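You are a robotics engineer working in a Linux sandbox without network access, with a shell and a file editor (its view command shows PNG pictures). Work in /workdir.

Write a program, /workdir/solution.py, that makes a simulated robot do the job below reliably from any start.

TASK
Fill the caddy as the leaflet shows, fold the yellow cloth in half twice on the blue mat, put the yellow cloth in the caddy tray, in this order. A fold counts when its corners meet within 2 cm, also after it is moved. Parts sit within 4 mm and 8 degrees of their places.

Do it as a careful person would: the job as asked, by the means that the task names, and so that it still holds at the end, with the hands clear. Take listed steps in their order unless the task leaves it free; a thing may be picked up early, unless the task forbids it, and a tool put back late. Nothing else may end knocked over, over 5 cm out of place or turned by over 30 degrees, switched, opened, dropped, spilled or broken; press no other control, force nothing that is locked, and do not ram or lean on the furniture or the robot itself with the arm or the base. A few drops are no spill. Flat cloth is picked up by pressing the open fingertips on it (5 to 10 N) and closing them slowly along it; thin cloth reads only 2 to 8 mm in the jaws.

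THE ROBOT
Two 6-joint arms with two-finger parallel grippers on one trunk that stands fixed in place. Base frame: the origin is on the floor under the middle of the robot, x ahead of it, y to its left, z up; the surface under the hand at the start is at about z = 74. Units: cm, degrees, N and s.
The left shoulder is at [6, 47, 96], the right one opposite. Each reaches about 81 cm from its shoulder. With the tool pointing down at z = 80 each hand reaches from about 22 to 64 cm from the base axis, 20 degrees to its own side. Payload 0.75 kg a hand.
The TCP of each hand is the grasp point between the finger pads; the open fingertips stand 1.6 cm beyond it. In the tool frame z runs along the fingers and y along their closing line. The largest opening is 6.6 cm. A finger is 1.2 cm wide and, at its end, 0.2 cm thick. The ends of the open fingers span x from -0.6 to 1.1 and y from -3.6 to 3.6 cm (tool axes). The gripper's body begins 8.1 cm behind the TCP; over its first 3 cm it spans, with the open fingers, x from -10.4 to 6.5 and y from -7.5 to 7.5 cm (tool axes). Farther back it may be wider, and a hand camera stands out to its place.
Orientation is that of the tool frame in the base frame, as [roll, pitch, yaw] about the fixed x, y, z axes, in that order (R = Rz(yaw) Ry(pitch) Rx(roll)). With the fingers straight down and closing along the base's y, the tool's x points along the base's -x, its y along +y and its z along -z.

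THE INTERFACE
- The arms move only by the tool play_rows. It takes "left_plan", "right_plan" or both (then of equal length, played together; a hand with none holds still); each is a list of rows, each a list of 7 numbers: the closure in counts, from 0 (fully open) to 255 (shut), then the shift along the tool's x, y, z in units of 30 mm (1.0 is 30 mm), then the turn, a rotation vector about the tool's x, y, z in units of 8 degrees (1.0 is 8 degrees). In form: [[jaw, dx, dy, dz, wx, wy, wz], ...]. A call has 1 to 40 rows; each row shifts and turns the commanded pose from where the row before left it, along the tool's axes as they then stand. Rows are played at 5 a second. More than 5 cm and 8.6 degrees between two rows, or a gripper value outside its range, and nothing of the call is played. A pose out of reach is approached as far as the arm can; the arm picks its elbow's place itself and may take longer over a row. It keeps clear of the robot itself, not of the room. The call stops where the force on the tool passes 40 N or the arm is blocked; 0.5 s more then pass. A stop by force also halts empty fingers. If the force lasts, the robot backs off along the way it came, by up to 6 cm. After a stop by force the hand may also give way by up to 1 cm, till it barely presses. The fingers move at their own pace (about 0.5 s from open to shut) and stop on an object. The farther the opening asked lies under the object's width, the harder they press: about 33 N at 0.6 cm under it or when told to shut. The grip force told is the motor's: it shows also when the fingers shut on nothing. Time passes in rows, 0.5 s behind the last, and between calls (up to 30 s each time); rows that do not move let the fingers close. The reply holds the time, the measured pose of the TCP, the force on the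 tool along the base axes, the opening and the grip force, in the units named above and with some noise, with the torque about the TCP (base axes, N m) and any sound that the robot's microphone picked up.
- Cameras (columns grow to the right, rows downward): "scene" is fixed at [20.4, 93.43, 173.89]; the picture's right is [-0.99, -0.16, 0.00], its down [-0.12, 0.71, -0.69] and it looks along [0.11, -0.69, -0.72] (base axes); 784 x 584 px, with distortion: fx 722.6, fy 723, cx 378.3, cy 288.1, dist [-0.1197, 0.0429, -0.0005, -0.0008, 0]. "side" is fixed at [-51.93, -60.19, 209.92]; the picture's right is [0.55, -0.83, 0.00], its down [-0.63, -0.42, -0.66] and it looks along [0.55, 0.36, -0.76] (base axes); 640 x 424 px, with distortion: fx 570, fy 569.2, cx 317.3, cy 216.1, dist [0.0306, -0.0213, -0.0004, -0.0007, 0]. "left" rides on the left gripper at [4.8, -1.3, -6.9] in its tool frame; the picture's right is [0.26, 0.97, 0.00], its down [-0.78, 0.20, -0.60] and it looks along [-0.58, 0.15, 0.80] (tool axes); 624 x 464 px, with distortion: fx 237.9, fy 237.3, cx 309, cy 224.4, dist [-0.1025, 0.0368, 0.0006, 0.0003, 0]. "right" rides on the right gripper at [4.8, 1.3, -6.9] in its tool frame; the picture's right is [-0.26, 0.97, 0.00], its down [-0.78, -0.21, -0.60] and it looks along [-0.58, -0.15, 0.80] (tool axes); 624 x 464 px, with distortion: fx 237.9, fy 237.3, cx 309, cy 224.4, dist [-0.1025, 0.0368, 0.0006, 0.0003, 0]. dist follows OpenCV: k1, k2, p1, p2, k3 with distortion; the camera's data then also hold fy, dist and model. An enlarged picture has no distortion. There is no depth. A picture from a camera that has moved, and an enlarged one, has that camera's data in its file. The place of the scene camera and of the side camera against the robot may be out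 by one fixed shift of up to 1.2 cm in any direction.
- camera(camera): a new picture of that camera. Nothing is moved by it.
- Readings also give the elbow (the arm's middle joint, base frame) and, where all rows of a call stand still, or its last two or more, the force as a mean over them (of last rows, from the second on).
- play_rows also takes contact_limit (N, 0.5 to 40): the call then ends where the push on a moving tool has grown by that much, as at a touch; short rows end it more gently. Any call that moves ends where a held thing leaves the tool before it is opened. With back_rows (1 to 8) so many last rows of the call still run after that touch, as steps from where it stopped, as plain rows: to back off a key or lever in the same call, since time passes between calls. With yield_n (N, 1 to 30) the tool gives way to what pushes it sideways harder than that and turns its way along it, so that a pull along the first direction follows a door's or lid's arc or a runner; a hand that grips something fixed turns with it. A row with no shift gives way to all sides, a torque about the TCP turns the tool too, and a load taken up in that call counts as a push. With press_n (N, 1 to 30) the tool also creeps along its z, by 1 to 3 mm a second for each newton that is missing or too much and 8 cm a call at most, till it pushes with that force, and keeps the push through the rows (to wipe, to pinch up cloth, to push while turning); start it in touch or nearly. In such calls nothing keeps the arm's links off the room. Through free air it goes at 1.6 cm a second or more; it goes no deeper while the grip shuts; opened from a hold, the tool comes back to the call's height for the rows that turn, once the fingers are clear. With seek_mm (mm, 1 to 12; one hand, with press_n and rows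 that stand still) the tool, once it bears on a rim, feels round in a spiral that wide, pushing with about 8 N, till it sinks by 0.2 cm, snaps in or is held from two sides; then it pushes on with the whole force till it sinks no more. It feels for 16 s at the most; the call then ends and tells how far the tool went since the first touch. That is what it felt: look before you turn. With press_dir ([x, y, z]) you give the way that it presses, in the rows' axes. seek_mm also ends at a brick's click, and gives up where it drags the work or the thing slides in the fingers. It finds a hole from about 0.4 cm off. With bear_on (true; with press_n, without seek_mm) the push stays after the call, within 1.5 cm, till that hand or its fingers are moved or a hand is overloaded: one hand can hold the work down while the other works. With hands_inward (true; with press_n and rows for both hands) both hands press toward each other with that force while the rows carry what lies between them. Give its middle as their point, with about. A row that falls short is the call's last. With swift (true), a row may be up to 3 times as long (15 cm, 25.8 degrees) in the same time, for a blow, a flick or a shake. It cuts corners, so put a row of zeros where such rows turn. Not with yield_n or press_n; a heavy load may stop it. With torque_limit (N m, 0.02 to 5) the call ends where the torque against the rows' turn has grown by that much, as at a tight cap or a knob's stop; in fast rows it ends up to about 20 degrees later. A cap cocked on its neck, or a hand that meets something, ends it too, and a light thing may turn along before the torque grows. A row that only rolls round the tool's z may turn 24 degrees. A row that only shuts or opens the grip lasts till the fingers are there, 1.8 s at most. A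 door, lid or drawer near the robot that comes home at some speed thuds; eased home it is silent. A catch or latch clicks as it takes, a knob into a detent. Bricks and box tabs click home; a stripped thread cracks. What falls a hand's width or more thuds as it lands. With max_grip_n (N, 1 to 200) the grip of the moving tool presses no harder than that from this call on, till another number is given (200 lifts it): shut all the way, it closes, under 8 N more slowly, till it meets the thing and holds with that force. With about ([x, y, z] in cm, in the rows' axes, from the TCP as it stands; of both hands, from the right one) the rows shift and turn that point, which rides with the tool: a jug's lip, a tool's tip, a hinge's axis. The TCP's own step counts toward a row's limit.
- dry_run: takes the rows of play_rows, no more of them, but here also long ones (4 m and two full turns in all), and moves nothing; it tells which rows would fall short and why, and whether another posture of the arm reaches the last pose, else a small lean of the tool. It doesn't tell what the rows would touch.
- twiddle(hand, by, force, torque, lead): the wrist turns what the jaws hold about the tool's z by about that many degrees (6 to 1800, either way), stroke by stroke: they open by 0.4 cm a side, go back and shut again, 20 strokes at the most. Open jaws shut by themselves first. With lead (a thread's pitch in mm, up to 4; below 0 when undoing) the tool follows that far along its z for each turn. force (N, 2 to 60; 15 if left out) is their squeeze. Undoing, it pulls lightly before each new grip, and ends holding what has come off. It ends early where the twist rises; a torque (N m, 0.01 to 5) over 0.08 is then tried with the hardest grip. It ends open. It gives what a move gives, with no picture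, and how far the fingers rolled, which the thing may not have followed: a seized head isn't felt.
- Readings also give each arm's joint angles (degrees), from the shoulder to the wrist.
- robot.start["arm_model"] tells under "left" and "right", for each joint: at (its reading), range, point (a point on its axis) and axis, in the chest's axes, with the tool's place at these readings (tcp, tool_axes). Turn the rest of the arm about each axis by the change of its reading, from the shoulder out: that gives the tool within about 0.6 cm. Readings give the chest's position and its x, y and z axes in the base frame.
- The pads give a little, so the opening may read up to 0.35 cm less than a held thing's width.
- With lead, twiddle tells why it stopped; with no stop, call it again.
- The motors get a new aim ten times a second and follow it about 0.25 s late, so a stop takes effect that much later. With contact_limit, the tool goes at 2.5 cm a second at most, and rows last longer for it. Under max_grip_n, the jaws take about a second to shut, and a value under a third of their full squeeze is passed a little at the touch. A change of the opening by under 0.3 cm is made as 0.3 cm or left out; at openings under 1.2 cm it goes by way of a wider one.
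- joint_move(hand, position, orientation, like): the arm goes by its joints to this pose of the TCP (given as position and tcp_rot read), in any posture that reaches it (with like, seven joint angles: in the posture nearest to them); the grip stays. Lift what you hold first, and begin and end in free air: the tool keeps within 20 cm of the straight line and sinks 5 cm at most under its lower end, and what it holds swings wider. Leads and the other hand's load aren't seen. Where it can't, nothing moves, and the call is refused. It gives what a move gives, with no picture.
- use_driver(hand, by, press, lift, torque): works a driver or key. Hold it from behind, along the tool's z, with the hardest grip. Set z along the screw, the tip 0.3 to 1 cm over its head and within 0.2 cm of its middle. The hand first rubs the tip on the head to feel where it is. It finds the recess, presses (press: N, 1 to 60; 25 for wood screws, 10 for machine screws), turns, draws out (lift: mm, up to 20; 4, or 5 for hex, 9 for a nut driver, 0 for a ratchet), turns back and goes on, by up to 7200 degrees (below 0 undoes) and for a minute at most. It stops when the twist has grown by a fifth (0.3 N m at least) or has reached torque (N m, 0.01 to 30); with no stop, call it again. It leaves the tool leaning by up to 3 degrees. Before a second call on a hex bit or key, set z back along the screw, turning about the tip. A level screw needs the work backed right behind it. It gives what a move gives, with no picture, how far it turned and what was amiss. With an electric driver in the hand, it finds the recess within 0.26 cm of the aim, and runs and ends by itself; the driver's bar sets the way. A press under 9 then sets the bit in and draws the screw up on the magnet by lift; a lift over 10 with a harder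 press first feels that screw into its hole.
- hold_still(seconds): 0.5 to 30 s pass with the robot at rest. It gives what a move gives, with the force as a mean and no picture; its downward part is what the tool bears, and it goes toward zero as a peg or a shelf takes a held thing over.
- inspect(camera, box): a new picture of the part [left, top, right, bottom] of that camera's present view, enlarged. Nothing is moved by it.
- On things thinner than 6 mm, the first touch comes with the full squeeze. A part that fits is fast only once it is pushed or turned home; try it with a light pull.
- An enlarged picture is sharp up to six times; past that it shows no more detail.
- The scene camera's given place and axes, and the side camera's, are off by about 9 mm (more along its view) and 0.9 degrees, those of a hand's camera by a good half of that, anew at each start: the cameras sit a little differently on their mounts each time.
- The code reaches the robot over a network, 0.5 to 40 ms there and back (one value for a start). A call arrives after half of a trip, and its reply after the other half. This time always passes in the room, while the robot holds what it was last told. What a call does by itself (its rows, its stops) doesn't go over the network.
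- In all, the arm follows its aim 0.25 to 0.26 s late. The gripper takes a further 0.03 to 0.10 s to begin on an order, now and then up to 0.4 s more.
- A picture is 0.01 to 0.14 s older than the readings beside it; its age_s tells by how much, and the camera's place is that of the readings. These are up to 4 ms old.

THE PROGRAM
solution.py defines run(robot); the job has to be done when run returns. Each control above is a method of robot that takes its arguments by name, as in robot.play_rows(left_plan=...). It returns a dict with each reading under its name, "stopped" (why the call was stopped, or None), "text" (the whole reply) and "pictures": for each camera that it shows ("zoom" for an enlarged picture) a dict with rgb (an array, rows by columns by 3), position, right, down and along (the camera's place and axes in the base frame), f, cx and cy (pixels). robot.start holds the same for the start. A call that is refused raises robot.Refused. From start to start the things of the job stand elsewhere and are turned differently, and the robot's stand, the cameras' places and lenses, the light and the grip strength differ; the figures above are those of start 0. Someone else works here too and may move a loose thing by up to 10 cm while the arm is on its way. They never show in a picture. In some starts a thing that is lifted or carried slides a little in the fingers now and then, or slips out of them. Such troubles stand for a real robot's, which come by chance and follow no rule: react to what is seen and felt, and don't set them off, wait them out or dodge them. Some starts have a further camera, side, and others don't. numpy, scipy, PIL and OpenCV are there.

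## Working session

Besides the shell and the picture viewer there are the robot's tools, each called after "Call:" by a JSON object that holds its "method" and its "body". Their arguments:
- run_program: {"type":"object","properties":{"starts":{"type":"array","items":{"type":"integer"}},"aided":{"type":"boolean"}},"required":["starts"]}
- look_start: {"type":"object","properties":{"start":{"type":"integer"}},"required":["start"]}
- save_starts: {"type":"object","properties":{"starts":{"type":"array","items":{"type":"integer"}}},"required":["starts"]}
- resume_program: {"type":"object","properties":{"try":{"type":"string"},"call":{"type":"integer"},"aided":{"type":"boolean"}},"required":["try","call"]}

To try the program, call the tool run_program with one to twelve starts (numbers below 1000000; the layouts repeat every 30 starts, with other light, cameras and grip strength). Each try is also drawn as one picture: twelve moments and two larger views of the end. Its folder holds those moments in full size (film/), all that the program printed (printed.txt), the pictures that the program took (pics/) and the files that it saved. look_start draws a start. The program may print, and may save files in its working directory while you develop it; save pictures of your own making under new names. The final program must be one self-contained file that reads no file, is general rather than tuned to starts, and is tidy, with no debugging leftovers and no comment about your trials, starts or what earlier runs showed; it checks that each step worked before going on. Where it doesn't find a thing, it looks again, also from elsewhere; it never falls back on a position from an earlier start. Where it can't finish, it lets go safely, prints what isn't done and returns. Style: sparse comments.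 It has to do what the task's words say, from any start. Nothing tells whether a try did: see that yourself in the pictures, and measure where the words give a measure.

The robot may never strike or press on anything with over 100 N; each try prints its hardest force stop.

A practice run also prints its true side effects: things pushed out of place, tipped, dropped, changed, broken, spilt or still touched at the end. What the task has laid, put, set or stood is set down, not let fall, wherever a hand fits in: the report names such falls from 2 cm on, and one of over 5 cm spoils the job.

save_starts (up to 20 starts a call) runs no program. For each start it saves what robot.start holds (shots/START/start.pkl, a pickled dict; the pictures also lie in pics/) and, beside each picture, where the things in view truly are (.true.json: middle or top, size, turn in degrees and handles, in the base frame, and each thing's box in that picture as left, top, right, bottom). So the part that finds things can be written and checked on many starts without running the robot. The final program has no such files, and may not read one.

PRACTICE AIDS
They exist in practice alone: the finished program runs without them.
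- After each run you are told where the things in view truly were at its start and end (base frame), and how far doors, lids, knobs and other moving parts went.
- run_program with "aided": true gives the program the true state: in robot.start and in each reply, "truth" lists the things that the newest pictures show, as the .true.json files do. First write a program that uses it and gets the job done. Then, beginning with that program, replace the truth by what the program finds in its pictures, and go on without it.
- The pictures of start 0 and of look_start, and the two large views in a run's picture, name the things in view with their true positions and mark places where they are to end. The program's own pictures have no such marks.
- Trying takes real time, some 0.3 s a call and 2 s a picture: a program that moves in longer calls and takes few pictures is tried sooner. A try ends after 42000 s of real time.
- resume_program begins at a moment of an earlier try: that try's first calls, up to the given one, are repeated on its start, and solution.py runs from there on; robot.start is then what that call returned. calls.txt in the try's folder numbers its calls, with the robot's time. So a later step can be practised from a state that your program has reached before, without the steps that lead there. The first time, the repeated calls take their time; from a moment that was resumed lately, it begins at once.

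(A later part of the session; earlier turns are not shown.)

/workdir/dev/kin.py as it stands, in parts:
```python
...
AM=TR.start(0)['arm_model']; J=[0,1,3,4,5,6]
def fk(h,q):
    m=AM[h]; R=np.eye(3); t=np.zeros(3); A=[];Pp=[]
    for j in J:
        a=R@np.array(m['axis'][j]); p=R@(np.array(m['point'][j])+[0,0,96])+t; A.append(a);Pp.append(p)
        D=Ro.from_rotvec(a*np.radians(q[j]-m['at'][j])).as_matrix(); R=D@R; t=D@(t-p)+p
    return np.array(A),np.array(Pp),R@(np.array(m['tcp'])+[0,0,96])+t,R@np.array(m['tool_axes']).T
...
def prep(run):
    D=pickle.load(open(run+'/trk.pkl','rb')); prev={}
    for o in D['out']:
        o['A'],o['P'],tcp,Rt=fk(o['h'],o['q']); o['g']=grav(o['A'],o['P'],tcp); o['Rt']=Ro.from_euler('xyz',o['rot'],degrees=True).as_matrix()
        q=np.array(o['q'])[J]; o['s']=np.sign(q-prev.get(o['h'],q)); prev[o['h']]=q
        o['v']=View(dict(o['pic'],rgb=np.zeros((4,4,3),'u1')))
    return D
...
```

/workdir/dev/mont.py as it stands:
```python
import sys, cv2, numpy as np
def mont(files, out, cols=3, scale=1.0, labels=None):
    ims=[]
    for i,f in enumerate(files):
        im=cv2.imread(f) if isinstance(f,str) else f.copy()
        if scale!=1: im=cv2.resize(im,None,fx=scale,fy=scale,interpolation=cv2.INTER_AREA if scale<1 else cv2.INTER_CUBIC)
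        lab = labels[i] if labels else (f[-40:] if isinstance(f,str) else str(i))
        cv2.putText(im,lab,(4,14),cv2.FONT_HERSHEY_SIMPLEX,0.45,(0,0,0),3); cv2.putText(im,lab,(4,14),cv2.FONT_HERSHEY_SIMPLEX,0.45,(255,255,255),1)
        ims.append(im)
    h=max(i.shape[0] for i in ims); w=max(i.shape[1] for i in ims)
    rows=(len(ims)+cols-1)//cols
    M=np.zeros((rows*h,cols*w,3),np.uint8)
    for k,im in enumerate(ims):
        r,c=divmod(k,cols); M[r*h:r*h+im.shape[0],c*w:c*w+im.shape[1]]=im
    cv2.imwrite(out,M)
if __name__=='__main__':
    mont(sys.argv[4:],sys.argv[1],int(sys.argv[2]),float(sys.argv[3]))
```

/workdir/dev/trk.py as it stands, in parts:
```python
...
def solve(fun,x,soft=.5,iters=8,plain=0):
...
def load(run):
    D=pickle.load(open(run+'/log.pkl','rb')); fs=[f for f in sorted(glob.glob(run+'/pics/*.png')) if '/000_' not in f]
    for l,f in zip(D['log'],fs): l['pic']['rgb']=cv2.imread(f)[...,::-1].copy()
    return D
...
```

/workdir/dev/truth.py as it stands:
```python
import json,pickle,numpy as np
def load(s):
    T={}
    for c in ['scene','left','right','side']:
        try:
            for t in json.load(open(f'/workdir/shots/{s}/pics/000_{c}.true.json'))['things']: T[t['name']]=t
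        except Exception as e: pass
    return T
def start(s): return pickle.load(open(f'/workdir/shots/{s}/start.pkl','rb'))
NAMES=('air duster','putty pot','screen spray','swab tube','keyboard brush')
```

```bash
cd /workdir && time python3 dev/kin2.py runs/007_start{9,0,3} 2>&1 | cut -c1-330
```

```text
start9 [] 0.459 mount [0.23 0.31 0.15 0.06 0.47 0.21] [-0.69  0.26  1.29 -0.35 -0.07  0.13]
start9 ['g'] 0.375 g [ 0.    0.06 -0.16 -0.27 -0.02  0.  ] [ 0.    0.04 -0.09 -0.19 -0.2   0.  ]
start9 ['sg'] 0.427 sg [ 0.    0.    0.   -0.08 -0.11  0.  ] [ 0.    0.    0.    0.   -0.06  0.  ]
start9 ['base'] 0.308 base [-0.01 -0.47  0.34] [-0.41  0.1   0.2 ]
start9 ['link'] 0.366 link [-0.04 -0.35 -0.14] [ 0.06 -0.14 -0.2 ]
start9 ['tilt'] 0.344 tilt [-0.13 -0.32] [ 0.52 -0.11]
start9 ['f'] 0.455 f [0.89] [-0.07]
start9 ['g', 'sg'] 0.369 g [ 0.    0.06 -0.11 -0.5   0.08  0.  ] [ 0.    0.04 -0.09 -0.42 -0.1   0.  ] sg [ 0.    0.    0.    0.1  -0.05  0.  ] [ 0.    0.    0.    0.06 -0.02  0.  ]
start9 ['g', 'sg', 'base', 'tilt', 'link', 'f'] 0.201 g [ 0.    0.   -0.01 -0.03  0.09  0.  ] [ 0.    0.01  0.03 -0.08 -0.09  0.  ] sg [ 0.    0.    0.    0.01 -0.03  0.  ] [ 0.    0.    0.    0.   -0.01  0.  ] base [-0.03 -0.64  0.06] [-0.66  0.    0.06] tilt [ 0.5  -0.39] [ 0.13 -0.48] link [ 0.03 -0.02  0.1 ] [ 0.02  0.14 -0.
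start0 [] 0.344 mount [ 0.49  0.22 -0.27 -0.41  0.02  0.26] [-0.52 -0.05  0.13  0.76 -0.52 -0.42]
start0 ['g'] 0.306 g [ 0.    0.05 -0.21  0.22  0.06  0.  ] [ 0.   -0.04  0.08 -0.07 -0.15  0.  ]
start0 ['sg'] 0.326 sg [ 0.    0.    0.    0.1  -0.11  0.  ] [ 0.    0.    0.   -0.01  0.01  0.  ]
start0 ['base'] 0.214 base [-0.74 -0.17  0.02] [ 0.07 -0.1  -0.06]
start0 ['link'] 0.295 link [-0.13 -0.26  0.3 ] [ 0.02  0.13 -0.01]
start0 ['tilt'] 0.337 tilt [-0.5   0.44] [-0.05  0.11]
start0 ['f'] 0.339 f [0.96] [-0.29]
start0 ['g', 'sg'] 0.301 g [ 0.    0.05 -0.21  0.03  0.1   0.  ] [ 0.   -0.04  0.08  0.08 -0.16  0.  ] sg [ 0.    0.    0.    0.07 -0.01  0.  ] [ 0.    0.    0.   -0.03  0.    0.  ]
start0 ['g', 'sg', 'base', 'tilt', 'link', 'f'] 0.187 g [ 0.   -0.01  0.04 -0.09 -0.12  0.  ] [ 0.   -0.01  0.04 -0.   -0.16  0.  ] sg [ 0.    0.    0.    0.   -0.02  0.  ] [ 0.    0.    0.   -0.02  0.01  0.  ] base [-0.74 -0.15 -0.14] [ 0.14 -0.13 -0.03] tilt [ 0.02 -0.07] [0.15 0.29] link [-0.04 -0.02  0.01] [-0.01  0.   -0.03
start3 [] 0.349 mount [-0.44 -0.38 -1.02 -0.02 -0.02 -0.03] [-0.86  0.71  0.82  0.08 -0.09 -0.12]
start3 ['g'] 0.291 g [ 0.   -0.05 -0.29 -0.14  0.06  0.  ] [ 0.    0.02 -0.12  0.24  0.18  0.  ]
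start3 ['sg'] 0.336 sg [ 0.    0.    0.   -0.03  0.13  0.  ] [0.   0.   0.   0.02 0.   0.  ]
start3 ['base'] 0.211 base [0.84 0.03 0.07] [-0.31 -0.1  -0.02]
start3 ['link'] 0.284 link [ 0.24  0.31 -0.09] [-0.01 -0.03  0.01]
start3 ['tilt'] 0.309 tilt [ 0.4  -0.75] [0.2  0.21]
start3 ['f'] 0.341 f [-1.37] [0.2]
start3 ['g', 'sg'] 0.289 g [ 0.   -0.06 -0.27 -0.06  0.08  0.  ] [ 0.    0.02 -0.11  0.28  0.16  0.  ] sg [ 0.    0.    0.   -0.01 -0.03  0.  ] [ 0.    0.    0.   -0.01  0.    0.  ]
start3 ['g', 'sg', 'base', 'tilt', 'link', 'f'] 0.177 g [ 0.   -0.   -0.06 -0.06 -0.13  0.  ] [ 0.    0.   -0.07  0.15  0.03  0.  ] sg [0.   0.   0.   0.   0.01 0.  ] [ 0.    0.    0.   -0.02  0.01  0.  ] base [ 0.75  0.02 -0.04] [-0.25 -0.16  0.01] tilt [-0.05 -0.18] [0.13 0.13] link [0.04 0.05 0.16] [ 0.01 -0.01 -0.03] f [-0.0
real	0m50.183s
user	1m1.352s
sys	0m0.096s
```

View /workdir/start0/pics/000_scene.png

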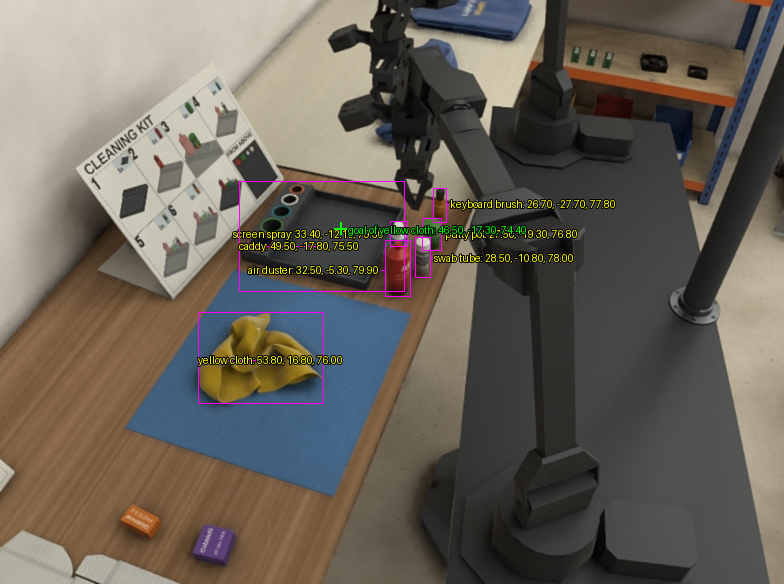

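```bash
cd /workdir
python3 - <<'E'
import json
d=json.load(open('shots/0/pics/000_scene.true.json'))
for t in d['things']: print(t)
print([k for k in d])
E
ls runs/005_start0 runs/005_start0/film runs/005_start0/pics; cat runs/005_start0/calls.txt | head -30; cat dev/e2.py
```

```text
{'name': 'air duster', 'centre': [32.5, -5.3, 79.9], 'size': [4.4, 4.4, 11.8], 'yaw': -26.0, 'tilt': 0, 'foot_top_z': [74.0, 85.8], 'box': [385, 240, 410, 296]}
{'name': 'putty pot', 'centre': [27.5, -19.3, 76.8], 'size': [3.8, 3.8, 5.6], 'yaw': 145.0, 'tilt': 0, 'foot_top_z': [74.0, 79.6], 'box': [422, 218, 441, 250]}
{'name': 'screen spray', 'centre': [33.4, -12.1, 79.3], 'size': [3.2, 3.2, 10.6], 'yaw': 169.0, 'tilt': 0, 'foot_top_z': [74.0, 84.6], 'box': [390, 221, 407, 246]}
{'name': 'swab tube', 'centre': [28.5, -10.8, 78.0], 'size': [2.7, 2.7, 8.1], 'yaw': -97.0, 'tilt': 0, 'foot_top_z': [74.0, 82.1], 'box': [415, 237, 430, 277]}
{'name': 'keyboard brush', 'centre': [26.7, -27.7, 77.8], 'size': [2.2, 2.2, 7.7], 'yaw': -112.0, 'tilt': 0, 'foot_top_z': [74.0, 81.7], 'box': [433, 188, 446, 222]}
{'name': 'yellow cloth', 'centre': [53.8, 16.8, 76.0], 'corners': [[60.6, 10.0, 74.4], [57.9, 26.8, 75.7], [41.8, 19.5, 75.6], [55.4, 5.0, 74.3]], 'top_z': 80.8, 'own_corners': [[41.8, 19.5, 75.6], [45.9, 15.8, 74.3], [55.4, 5.0, 74.3], [58.7, 21.7, 77.6]], 'lies_open': 0.29, 'box': [198, 312, 323, 403]}
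{'name': 'blue mat', 'top': [50.5, 17.5, 74.2], 'size': [39.6, 36.6], 'yaw': -100.0}
{'name': 'caddy tray', 'top': [46.5, -17.3, 74.4], 'size': [23.0, 19.8], 'yaw': -100.0}
{'name': 'caddy', 'centre': [49.5, -17.8, 75.5], 'size': [24.0, 26.8, 3.0], 'yaw': -100.0, 'tilt': 0, 'foot_top_z': [74.0, 77.0], 'box': [239, 181, 404, 291]}
['time_s', 'things']
runs/005_start0:
calls.txt
film.png
printed.txt
solution.py
1 3.0 s play_rows
2 4.9 s play_rows
3 5.8 s play_rows
4 6.7 s play_rows
5 6.7 s camera
6 7.6 s play_rows
7 9.2 s play_rows
8 11.5 s play_rows
9 12.7 s play_rows
10 12.8 s camera
11 16.9 s play_rows
12 16.9 s camera
13 19.7 s play_rows
14 19.7 s camera
15 22.5 s play_rows
16 22.5 s camera
17 22.6 s camera
18 22.6 s camera
19 26.4 s play_rows
20 26.4 s camera
21 26.4 s camera
22 32.6 s play_rows
23 34.8 s play_rows
24 36.9 s play_rows
25 36.9 s camera
26 37.0 s camera
def cl(robot,tag,cam='scene'):
    r=robot.camera(camera=cam); t=truth(r).get('yellow cloth')
    if t: print(tag,cam,t['own_corners'],'top',t['top_z'],'open',t['lies_open'])
    return t
def run(robot):
    L=Arm(robot,'left'); R=Arm(robot,'right'); T=truth(robot.start)
    t0=time.time()
    c=np.array(T['yellow cloth']['centre']); K=np.array(T['yellow cloth']['own_corners'])
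    d=np.linalg.norm(K[:,:2]-c[:2],axis=1)-2*np.maximum(0,np.linalg.norm(K[:,:2]-[6,47],axis=1)-56); i=d.argmax(); k=K[i]
    u=(k-c)[:2]; u/=np.linalg.norm(u); yaw=(np.degrees(np.arctan2(u[1],u[0]))+90+20)%180-90-20
    g=k[:2]-1.5*u
    print('corner',i,k,'yaw',yaw)
    R.go([28,-22,97],down(80,45),step=4.5,turn=8)
    L.go([*g,84],down(yaw),jaw=100,step=4.5,turn=8)
    for _ in range(2):
        L.go(L.p+(np.array([*g,80])-L.read()[0]))
    L.rep('above'); robot.camera(camera='left')
    L.go(L.p+[0,0,-3.5]); L.play(L.still(5),press_n=5); L.rep('press')
    L.play(L.rows(L.p,n=6,jaw=255),press_n=5); L.rep('closed'); L.sync()
    L.go(L.p+[0,0,8]); cl(robot,'lift','left'); L.rep('lift')
    L.play(L.rows([*g,98])+L.rows([34,20,122],down(0,10))+L.still(4)); L.rep('hang')
    cl(robot,'hang','right')
    for yaw in (-60,-120):
        L.go(L.p,down(-45,10,yaw*-1-45),turn=8,wait=3); cl(robot,'hang','right')
    cl(robot,'hang','scene'); cl(robot,'hang','left')
    L.go(L.p,down(-45,75,0),turn=8,wait=3); cl(robot,'flat','right'); cl(robot,'flat','scene')
    m=np.array(T['blue mat']['top'])
    L.play(L.rows([m[0]+12,m[1]-8,117],down(-45,60))+L.rows([m[0]-12,m[1]+14,80],down(-45,45),step=3))
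    L.go(L.p,jaw=0,n=2); L.go(L.p+[0,0,18],down(-45,0),step=4.5,turn=8)
    cl(robot,'laid','left'); cl(robot,'laid','scene')
    print('real',time.time()-t0,L.r['time'])ls: cannot access 'runs/005_start0/film': No such file or directory
ls: cannot access 'runs/005_start0/pics': No such file or directory
```

```bash
cd /workdir && python3 - <<'E'
import sys; sys.path.insert(0,'dev')
from truth import *
for s in range(30):
    T=load(s); m=np.array(T['blue mat']['top'][:2]); c=np.array(T['caddy']['centre'][:2]); k=np.array(T['yellow cloth']['centre'][:2])
    yaw=np.degrees(np.arctan2(*(m-c)[::-1])-np.arctan2(-5,-35))-360
    st=start(s)
    print(s,'mat',m,'cad',c,'yaw %.0f'%yaw,'cloth-mat',(k-m).round(0),'dL %.0f dR %.0f'%(np.hypot(*(m-[6,47])),np.hypot(*(m-[6,-47]))),'scene',np.round(st['pictures']['scene']['position']),'side' in st['pictures'])
E
```

```text
0 mat [50.5 17.5] cad [ 49.5 -17.8] yaw -100 cloth-mat [ 3. -1.] dL 53 dR 78 scene [ 20.  93. 174.] True
1 mat [48.1 17.8] cad [ 61.5 -14.9] yaw -76 cloth-mat [-1.  6.] dL 51 dR 77 scene [-24.  78. 213.] True
2 mat [41.6 21.3] cad [ 43.9 -14. ] yaw -94 cloth-mat [-2.  1.] dL 44 dR 77 scene [ 20. -70. 146.] True
3 mat [48.1 19.7] cad [ 55.1 -14.9] yaw -87 cloth-mat [ 3. -7.] dL 50 dR 79 scene [  2.  52. 154.] True
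4 mat [40.6 37.5] cad [50.7  3.6] yaw -82 cloth-mat [ 7. -0.] dL 36 dR 91 scene [ 72. -48. 144.] True
5 mat [48.7 17. ] cad [ 60.7 -16.3] yaw -78 cloth-mat [0. 5.] dL 52 dR 77 scene [ 41. -89. 182.] True
6 mat [39.3 29.8] cad [52.9 -2.9] yaw -76 cloth-mat [6. 2.] dL 37 dR 84 scene [ 32. -98. 152.] True
7 mat [42.7 18. ] cad [ 55.7 -14.9] yaw -77 cloth-mat [4. 7.] dL 47 dR 75 scene [ 23.  68. 150.] True
8 mat [46.5 36.4] cad [45.3  1.1] yaw -100 cloth-mat [-2. -1.] dL 42 dR 93 scene [-13.  74. 190.] True
9 mat [46.  22.9] cad [ 46.  -12.5] yaw -98 cloth-mat [ 7. -5.] dL 47 dR 81 scene [ 32.  73. 148.] True
10 mat [48.2 34.4] cad [50.9 -0.8] yaw -94 cloth-mat [4. 4.] dL 44 dR 92 scene [ 33.  83. 150.] True
11 mat [56. 25.] cad [ 57.7 -10.3] yaw -95 cloth-mat [8. 1.] dL 55 dR 88 scene [ 64. -48. 161.] True
12 mat [48.9 23.2] cad [61.8 -9.8] yaw -77 cloth-mat [ 6. -3.] dL 49 dR 82 scene [ 58. -60. 155.] True
13 mat [40.6 14.6] cad [ 51.4 -19. ] yaw -80 cloth-mat [0. 5.] dL 47 dR 71 scene [ 62.  54. 148.] True
14 mat [38.1 21.4] cad [ 49.6 -12. ] yaw -79 cloth-mat [-0. -4.] dL 41 dR 76 scene [ 24.  75. 150.] True
15 mat [41.8 21.2] cad [ 49.7 -13.2] yaw -85 cloth-mat [4. 1.] dL 44 dR 77 scene [-39.  82. 213.] True
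16 mat [51.  18.7] cad [ 51.6 -16.7] yaw -97 cloth-mat [ 3. -5.] dL 53 dR 80 scene [ 25.  75. 139.] True
17 mat [42.6 24.2] cad [52.7 -9.7] yaw -82 cloth-mat [ 2. -4.] dL 43 dR 80 scene [ 18. -85. 170.] True
18 mat [43.1 25. ] cad [50.9 -9.4] yaw -85 cloth-mat [-2. -5.] dL 43 dR 81 scene [ 22. -63. 145.] True
19 mat [49.1 19.9] cad [ 61.7 -13.1] yaw -77 cloth-mat [7. 4.] dL 51 dR 80 scene [ 46. -74. 143.] True
20 mat [46.2  3.7] cad [ 53.5 -30.9] yaw -86 cloth-mat [ 3. -3.] dL 59 dR 65 scene [-19.  30. 147.] True
21 mat [42.4 31. ] cad [49.4 -3.7] yaw -87 cloth-mat [-2.  1.] dL 40 dR 86 scene [ 66.  59. 156.] True
22 mat [49.9 21.3] cad [ 47.4 -14. ] yaw -102 cloth-mat [ 5. -5.] dL 51 dR 81 scene [ 32.  79. 136.] True
23 mat [39.5 12.9] cad [ 50.4 -20.7] yaw -80 cloth-mat [ 6. -5.] dL 48 dR 69 scene [ 39.  66. 144.] True
24 mat [40.  24.7] cad [ 45.7 -10.2] yaw -89 cloth-mat [0. 2.] dL 41 dR 79 scene [-29. -55. 168.] True
25 mat [50.3 23.5] cad [ 50.3 -11.8] yaw -98 cloth-mat [5. 2.] dL 50 dR 83 scene [ 47.  83. 139.] True
26 mat [51.9 20. ] cad [ 49.2 -15.2] yaw -103 cloth-mat [ 0. -7.] dL 53 dR 81 scene [-24. -51. 181.] True
27 mat [39.5 25.9] cad [49.  -8.1] yaw -83 cloth-mat [ 2. -3.] dL 40 dR 80 scene [  6.  79. 133.] True
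28 mat [59.4 29.1] cad [57.6 -6.2] yaw -101 cloth-mat [2. 6.] dL 56 dR 93 scene [ 54. -76. 171.] True
29 mat [35.2 23.2] cad [48.2 -9.7] yaw -77 cloth-mat [6. 4.] dL 38 dR 76 scene [ 30. -72. 141.] True
```

```bash
cd /workdir && python3 dev/mont.py view/a.png 5 0.5 $(for s in 1 2 4 6 8 11 13 17 20 28; do echo shots/$s/pics/000_left.png; done) $(for s in 1 2 4 6 8 11 13 17 20 28; do echo shots/$s/pics/000_right.png; done)
```

```text
(no output)
```

View /workdir/view/a.png

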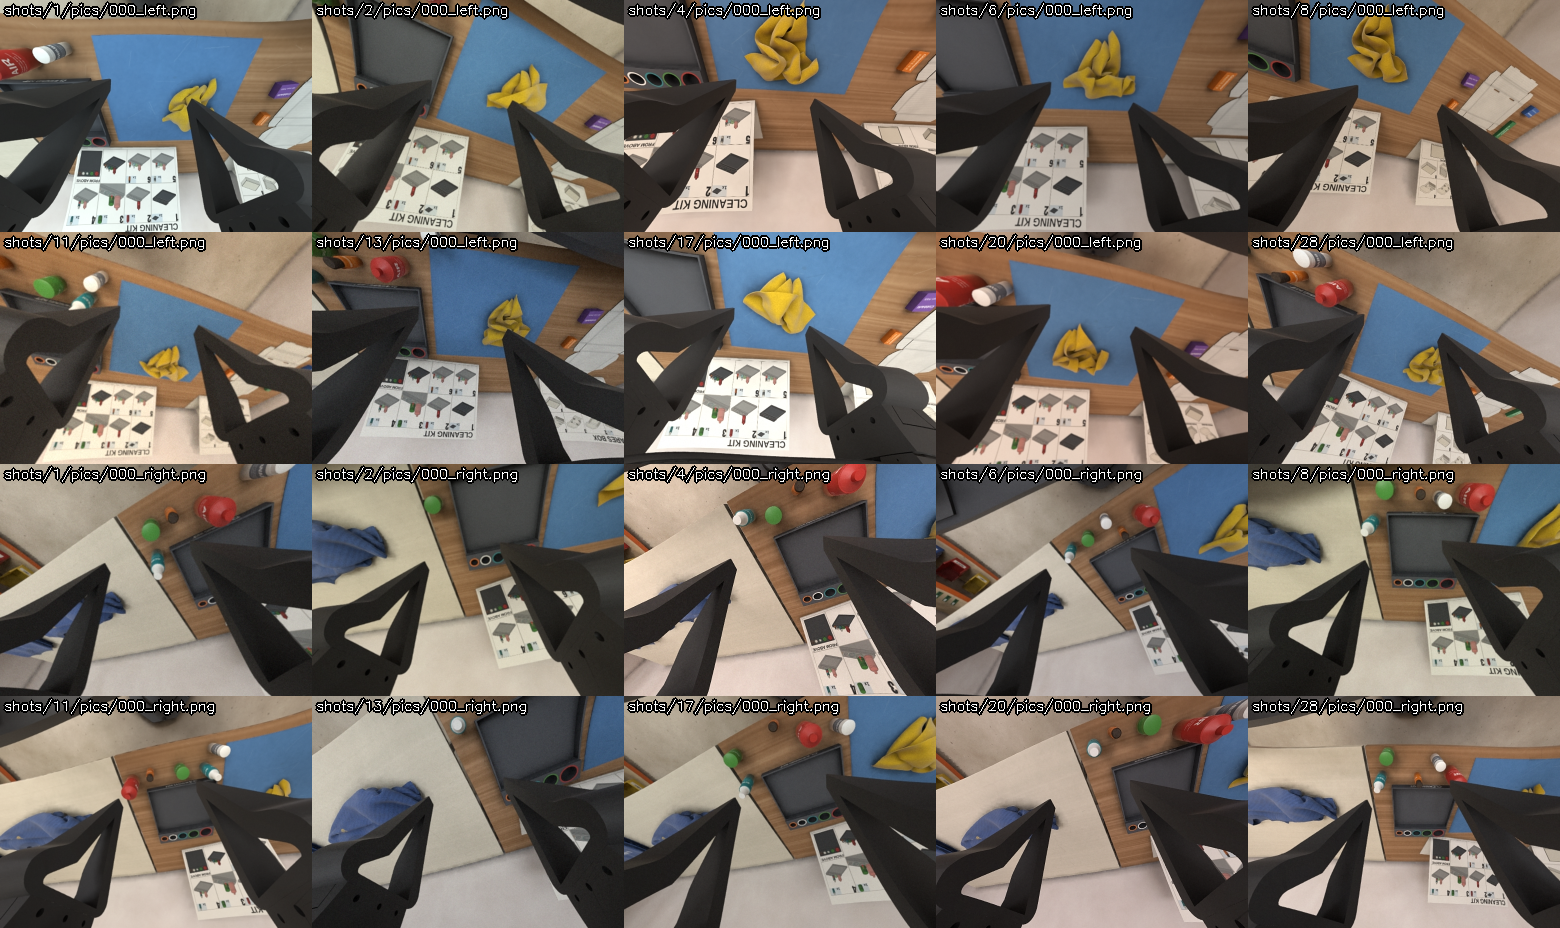

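```bash
cd /workdir && python3 - <<'E'
import sys; sys.path.insert(0,'dev')
from kin import *
print({k:np.array(v).round(2).tolist() for k,v in AM['right'].items()})
def ik(h,p,R,q):
    q=np.array(q,float)
    for _ in range(6):
        A,P,t,Rt=fk(h,q); Jm=np.r_[np.cross(A,t-P).T,A.T]
        q[J]+=np.degrees(np.linalg.solve(Jm,np.r_[p-t,Ro.from_matrix(R@Rt.T).as_rotvec()]))
    return q[J]
for run in ('runs/007_start9','runs/007_start0','runs/007_start3'):
    D=prep(run)
    for h in ('right','left'):
        O=[o for o in D['out'] if o['h']==h]; E=[];S=[];G=[]
        for a,o in zip(O,O[1:]):
            qr=ik(h,o['tcp'],o['Rt'],o['q']); qc=ik(h,*o['cmd'],o['q'])
            pm=o['cmd'][0]*.8+a['cmd'][0]*.2; Rm=Ro.from_rotvec(.2*Ro.from_matrix(a['cmd'][1]@o['cmd'][1].T).as_rotvec()).as_matrix()@o['cmd'][1]
            S.append(np.clip((qc-ik(h,pm,Rm,o['q']))/.5,-1,1)); E.append(qr-qc); G.append(o['g'])
        E,S,G=map(np.array,(E,S,G)); out=[]
        for j in range(6):
            X=np.c_[S[:,j],G[:,j],np.ones(len(E))]; c=np.linalg.lstsq(X,E[:,j],rcond=1e-3)[0]; out.append('%.2f,%.2f(%.2f)'%(c[0],c[1],np.std(E[:,j]-X@c)))
        print(run[-1],h[0],*out)
print(np.c_[S,E].round(2)[:12])
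E
```

```text
Traceback (most recent call last):
  File "<stdin>", line 3, in <module>
numpy._core._exceptions._UFuncOutputCastingError: Cannot cast ufunc 'multiply' output from dtype('float64') to dtype('bool') with casting rule 'same_kind'
```

```bash
cd /workdir && cat > dev/fric.py <<'E'
from kin import *
print(AM['right'])
def ik(h,p,R,q):
    q=np.array(q,float)
    for _ in range(6):
        A,P,t,Rt=fk(h,q); Jm=np.r_[np.cross(A,t-P).T,A.T]
        q[J]+=np.degrees(np.linalg.solve(Jm,np.r_[p-t,Ro.from_matrix(R@Rt.T).as_rotvec()]))
    return q[J]
for run in ('runs/007_start9','runs/007_start0','runs/007_start3'):
    D=prep(run)
    for h in ('right','left'):
        O=[o for o in D['out'] if o['h']==h]; E=[];S=[];G=[]
        for a,o in zip(O,O[1:]):
            qr=ik(h,o['tcp'],o['Rt'],o['q']); qc=ik(h,*o['cmd'],o['q'])
            pm=o['cmd'][0]*.8+a['cmd'][0]*.2; Rm=Ro.from_rotvec(.2*Ro.from_matrix(a['cmd'][1]@o['cmd'][1].T).as_rotvec()).as_matrix()@o['cmd'][1]
            S.append(np.clip((qc-ik(h,pm,Rm,o['q']))/.5,-1,1)); E.append(qr-qc); G.append(o['g'])
        E,S,G=map(np.array,(E,S,G)); out=[]
        for j in range(6):
            X=np.c_[S[:,j],G[:,j],np.ones(len(E))]; c=np.linalg.lstsq(X,E[:,j],rcond=1e-3)[0]; out.append('%.2f,%.2f(%.2f)'%(c[0],c[1],np.std(E[:,j]-X@c)))
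        print(run[-1],h[0],*out)
print(np.c_[S,E].round(2)[:12])
E
python3 dev/fric.py
```

```text
{'at': [40.84, 8.63, 0.0, 80.57, -0.02, 91.64, 40.85], 'range': [[-175.0, 175.0], [-104.0, 70.0], [0.0, 0.0], [2.0, 178.0], [-175.0, 175.0], [-105.0, 126.0], [-175.0, 175.0]], 'point': [[6.0, -47.0, -4.8], [6.0, -47.0, 0.0], [6.0, -47.0, 0.0], [13.86, -40.21, 28.77], [28.99, -27.13, 29.05], [36.55, -20.59, 29.19], [36.44, -20.69, 18.71]], 'axis': [[0.0, 0.0, 1.0], [-0.6539, 0.7565, 0.0], [0.0, 0.0, 0.0], [-0.6539, 0.7565, 0.0], [0.7565, 0.6539, 0.014], [-0.6539, 0.7566, -0.0003], [-0.0108, -0.0098, -0.9999]], 'slides': [False, False, False, False, False, False, False], 'tcp': [36.34, -20.79, 9.21], 'tool_axes': [[-0.9999, 0.0011, 0.01], [0.001, 1.0, -0.0098], [-0.01, -0.0098, -0.9999]]}
9 r -0.19,0.00(0.25) -0.87,0.07(0.46) -0.43,-0.07(0.30) -0.09,-0.18(0.35) -0.27,0.28(0.16) -0.10,0.00(0.38)
9 l -0.13,0.00(0.19) -1.07,0.03(0.31) -0.50,0.30(0.33) -0.28,-1.29(0.28) -0.29,-0.12(0.27) -0.22,0.00(0.40)
0 r -0.13,0.00(0.17) -0.89,0.09(0.36) -0.44,-0.05(0.28) -0.36,-1.33(0.40) -0.21,0.06(0.29) -0.10,0.00(0.43)
0 l -0.17,0.00(0.13) -1.07,-0.06(0.50) -0.46,-0.02(0.37) -0.21,-0.44(0.19) -0.41,-0.52(0.24) -0.24,0.00(0.19)
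3 r -0.12,0.00(0.24) -0.97,0.03(0.47) -0.50,-0.47(0.32) -0.41,-1.78(0.36) -0.04,0.74(0.28) -0.09,0.00(0.41)
3 l -0.09,0.00(0.21) -0.93,0.17(0.54) -0.42,-0.75(0.37) -0.17,-0.25(0.29) -0.22,0.49(0.22) -0.23,0.00(0.33)
[[ 1.    1.   -1.   -1.   -1.   -1.   -0.16 -0.86  0.84  0.11  0.2   0.13]
 [-1.    1.   -1.    1.    1.    1.    0.11 -0.58  0.35  0.09 -0.48 -0.11]
 [ 1.   -1.    1.   -1.   -1.    1.   -0.59  0.44  0.17  0.79 -0.05 -0.89]
 [-0.64  1.   -1.    0.22  1.   -1.    0.04 -0.82  0.37  0.27 -0.18 -0.11]
 [ 1.    1.   -1.   -1.    1.    1.   -0.15 -1.06  0.41  0.5  -0.05 -0.3 ]
 [-1.    1.   -1.    1.    1.   -1.    0.15 -0.96  0.7   0.02 -0.38 -0.09]
 [ 1.   -1.    1.   -1.   -1.    1.   -0.39  1.34 -0.53  0.57  0.46 -0.78]
 [-1.    1.   -1.    1.    1.   -1.   -0.06  0.73  0.65  0.51  0.04 -0.19]
 [ 1.    1.   -1.   -1.    1.    1.    0.09 -1.1   1.02  0.08 -0.5  -0.04]
 [-1.   -1.    1.   -1.    1.   -1.   -0.02  0.75  0.01  0.35 -0.33  0.12]
 [-1.    1.    1.   -1.   -1.    1.   -0.15 -0.6  -0.59  1.22  0.65 -1.03]
 [ 1.    1.   -1.   -0.27  1.    1.   -0.14 -0.41 -0.01  0.22  0.15 -0.14]]
```

```bash
cd /workdir && python3 - <<'E'
import sys; sys.path.insert(0,'dev')
from truth import *
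WU=np.array([-8.6,-3.2,1.6,5.9,9.7]); GH=[8.6,4.7,8.0,7.0,5.5]
def need(r,z):
    for t in range(0,91):
        a=np.radians(t); w=np.array([r-20*np.sin(a),z+20*np.cos(a)-96]); d=np.hypot(*w)
        if d<60.0:
            fa=np.degrees(np.arctan2(w[1],w[0])-np.arccos((d*d+900-30.6**2)/(60*d)))
            return '%2d/%3d'%(t,90-t+fa)
    return '  X   '
for s in (1,4,5,6,7,8,10,11,12,19,21,28):
    T=load(s); m=np.array(T['blue mat']['top'][:2]); c=np.array(T['caddy']['centre'][:2])
    yaw=np.arctan2(*(m-c)[::-1])-np.arctan2(-5,-35); ex=np.array([np.cos(yaw),np.sin(yaw)]); ey=np.array([-ex[1],ex[0]])
    o=[]
    for k in range(3):
        w=c+WU[k]*ex+10.4*ey; r=np.hypot(*(w-[6,-47])); l=np.hypot(*(w-[6,47]))
        it=T.get(NAMES[k]); il=np.hypot(*(np.array(it['centre'][:2])-[6,47])) if it else 0
        o.append('R%.1f %s L%.1f %s itL %2.0f'%(r,need(r,74.4+GH[k]),l,need(l,74.4+GH[k]),il))
    print('%2d'%s,' | '.join(o))
print(start(0)['arm_model']['left']); print({k:v for k,v in start(0)['pictures']['left'].items() if k!='rgb'})
E
```

```text
 1 R76.7 57/ 22 L81.4   X    itL 77 | R75.0 50/ 26 L85.8   X    itL 89 | R73.8 44/ 38 L89.8   X    itL 93
 4 R81.0   X    L63.2 11/ 75 itL 48 | R77.7 67/  5 L66.9 21/ 60 itL 62 | R74.9 49/ 30 L70.3 32/ 51 itL 67
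 5 R75.4 51/ 29 L82.3   X    itL 75 | R73.6 44/ 33 L86.6   X    itL 86 | R72.3 39/ 43 L90.5   X    itL 92
 6 R77.7 63/ 14 L67.3 23/ 62 itL 52 | R75.1 50/ 27 L71.5 36/ 43 itL 68 | R73.0 41/ 41 L75.4 51/ 28 itL 75
 7 R72.0 38/ 44 L77.2 60/ 18 itL 67 | R70.0 31/ 49 L81.7   X    itL 82 | R68.6 27/ 57 L85.7   X    itL 91
 8 R74.9 48/ 34 L64.4 14/ 73 itL 42 | R70.4 32/ 48 L67.1 21/ 61 itL 57 | R66.5 20/ 66 L69.7 30/ 54 itL 64
10 R77.8 64/ 13 L68.6 27/ 57 itL 55 | R73.8 44/ 35 L71.6 36/ 44 itL 59 | R70.5 33/ 50 L74.5 47/ 34 itL 72
11 R76.9 58/ 21 L80.1   X    itL 79 | R73.5 43/ 36 L83.2   X    itL 65 | R70.7 33/ 51 L86.1   X    itL 59
12 R79.9   X    L78.8 76/ -2 itL 65 | R77.9 70/  2 L83.0   X    itL 75 | R76.4 56/ 22 L86.8   X    itL 78
19 R78.0 65/ 12 L80.8   X    itL 83 | R76.1 55/ 21 L85.0   X    itL 68 | R74.7 48/ 32 L88.9   X    itL 87
21 R74.8 48/ 33 L67.6 23/ 63 itL 54 | R71.3 35/ 45 L71.2 35/ 44 itL 65 | R68.5 26/ 59 L74.7 48/ 32 itL 74
28 R79.1   X    L78.8 76/ -2 itL 55 | R75.2 51/ 25 L81.3   X    itL 66 | R71.9 37/ 46 L83.7   X    itL 72
{'at': [61.07, 22.55, 0.0, 54.93, -0.02, 103.36, 61.0], 'range': [[-175.0, 175.0], [-104.0, 70.0], [0.0, 0.0], [2.0, 178.0], [-175.0, 175.0], [-105.0, 126.0], [-175.0, 175.0]], 'point': [[6.0, 47.0, -4.81], [6.0, 47.0, 0.0], [6.0, 47.0, 0.0], [14.23, 32.12, 25.42], [23.67, 15.03, 29.76], [28.39, 6.49, 31.93], [28.32, 6.62, 21.46]], 'axis': [[0.0, 0.0, -1.0], [0.8752, 0.4838, 0.0], [0.0, 0.0, 0.0], [0.8752, 0.4838, 0.0], [-0.4723, 0.8544, -0.2168], [0.8752, 0.4838, 0.0003], [0.0067, -0.0129, 0.9999]], 'slides': [False, False, False, False, False, False, False], 'tcp': [28.27, 6.75, 11.96], 'tool_axes': [[-1.0, 0.0003, 0.006], [0.0003, 0.9999, 0.0129], [-0.0059, 0.0129, -0.9999]]}
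{'position': array([ 23.49,   5.39, 114.99]), 'right': array([-0.2558,  0.9667,  0.013 ]), 'down': array([0.7798, 0.1984, 0.5937]), 'along': array([ 0.5713,  0.1621, -0.8046]), 'f': 237.9, 'cx': 309.0, 'cy': 224.4, 'fy': 237.3, 'dist': array([-0.1025,  0.0368,  0.0006,  0.0003,  0.    ]), 'model': 'radial', 'age_s': 0.025}
```

```bash
cd /workdir && python3 - <<'E'
import sys; sys.path.insert(0,'dev')
from mont import *
import glob
ims=[]
for s in (0,3,9):
    fs=[f for f in sorted(glob.glob(f'runs/007_start{s}/pics/*.png')) if '/000_' not in f]
    for i in (48,53):
        ims.append(cv2.imread(fs[i])[140:300,170:450])
mont(ims,'view/a.png',3,2)
E
```

```text
(no output)
```

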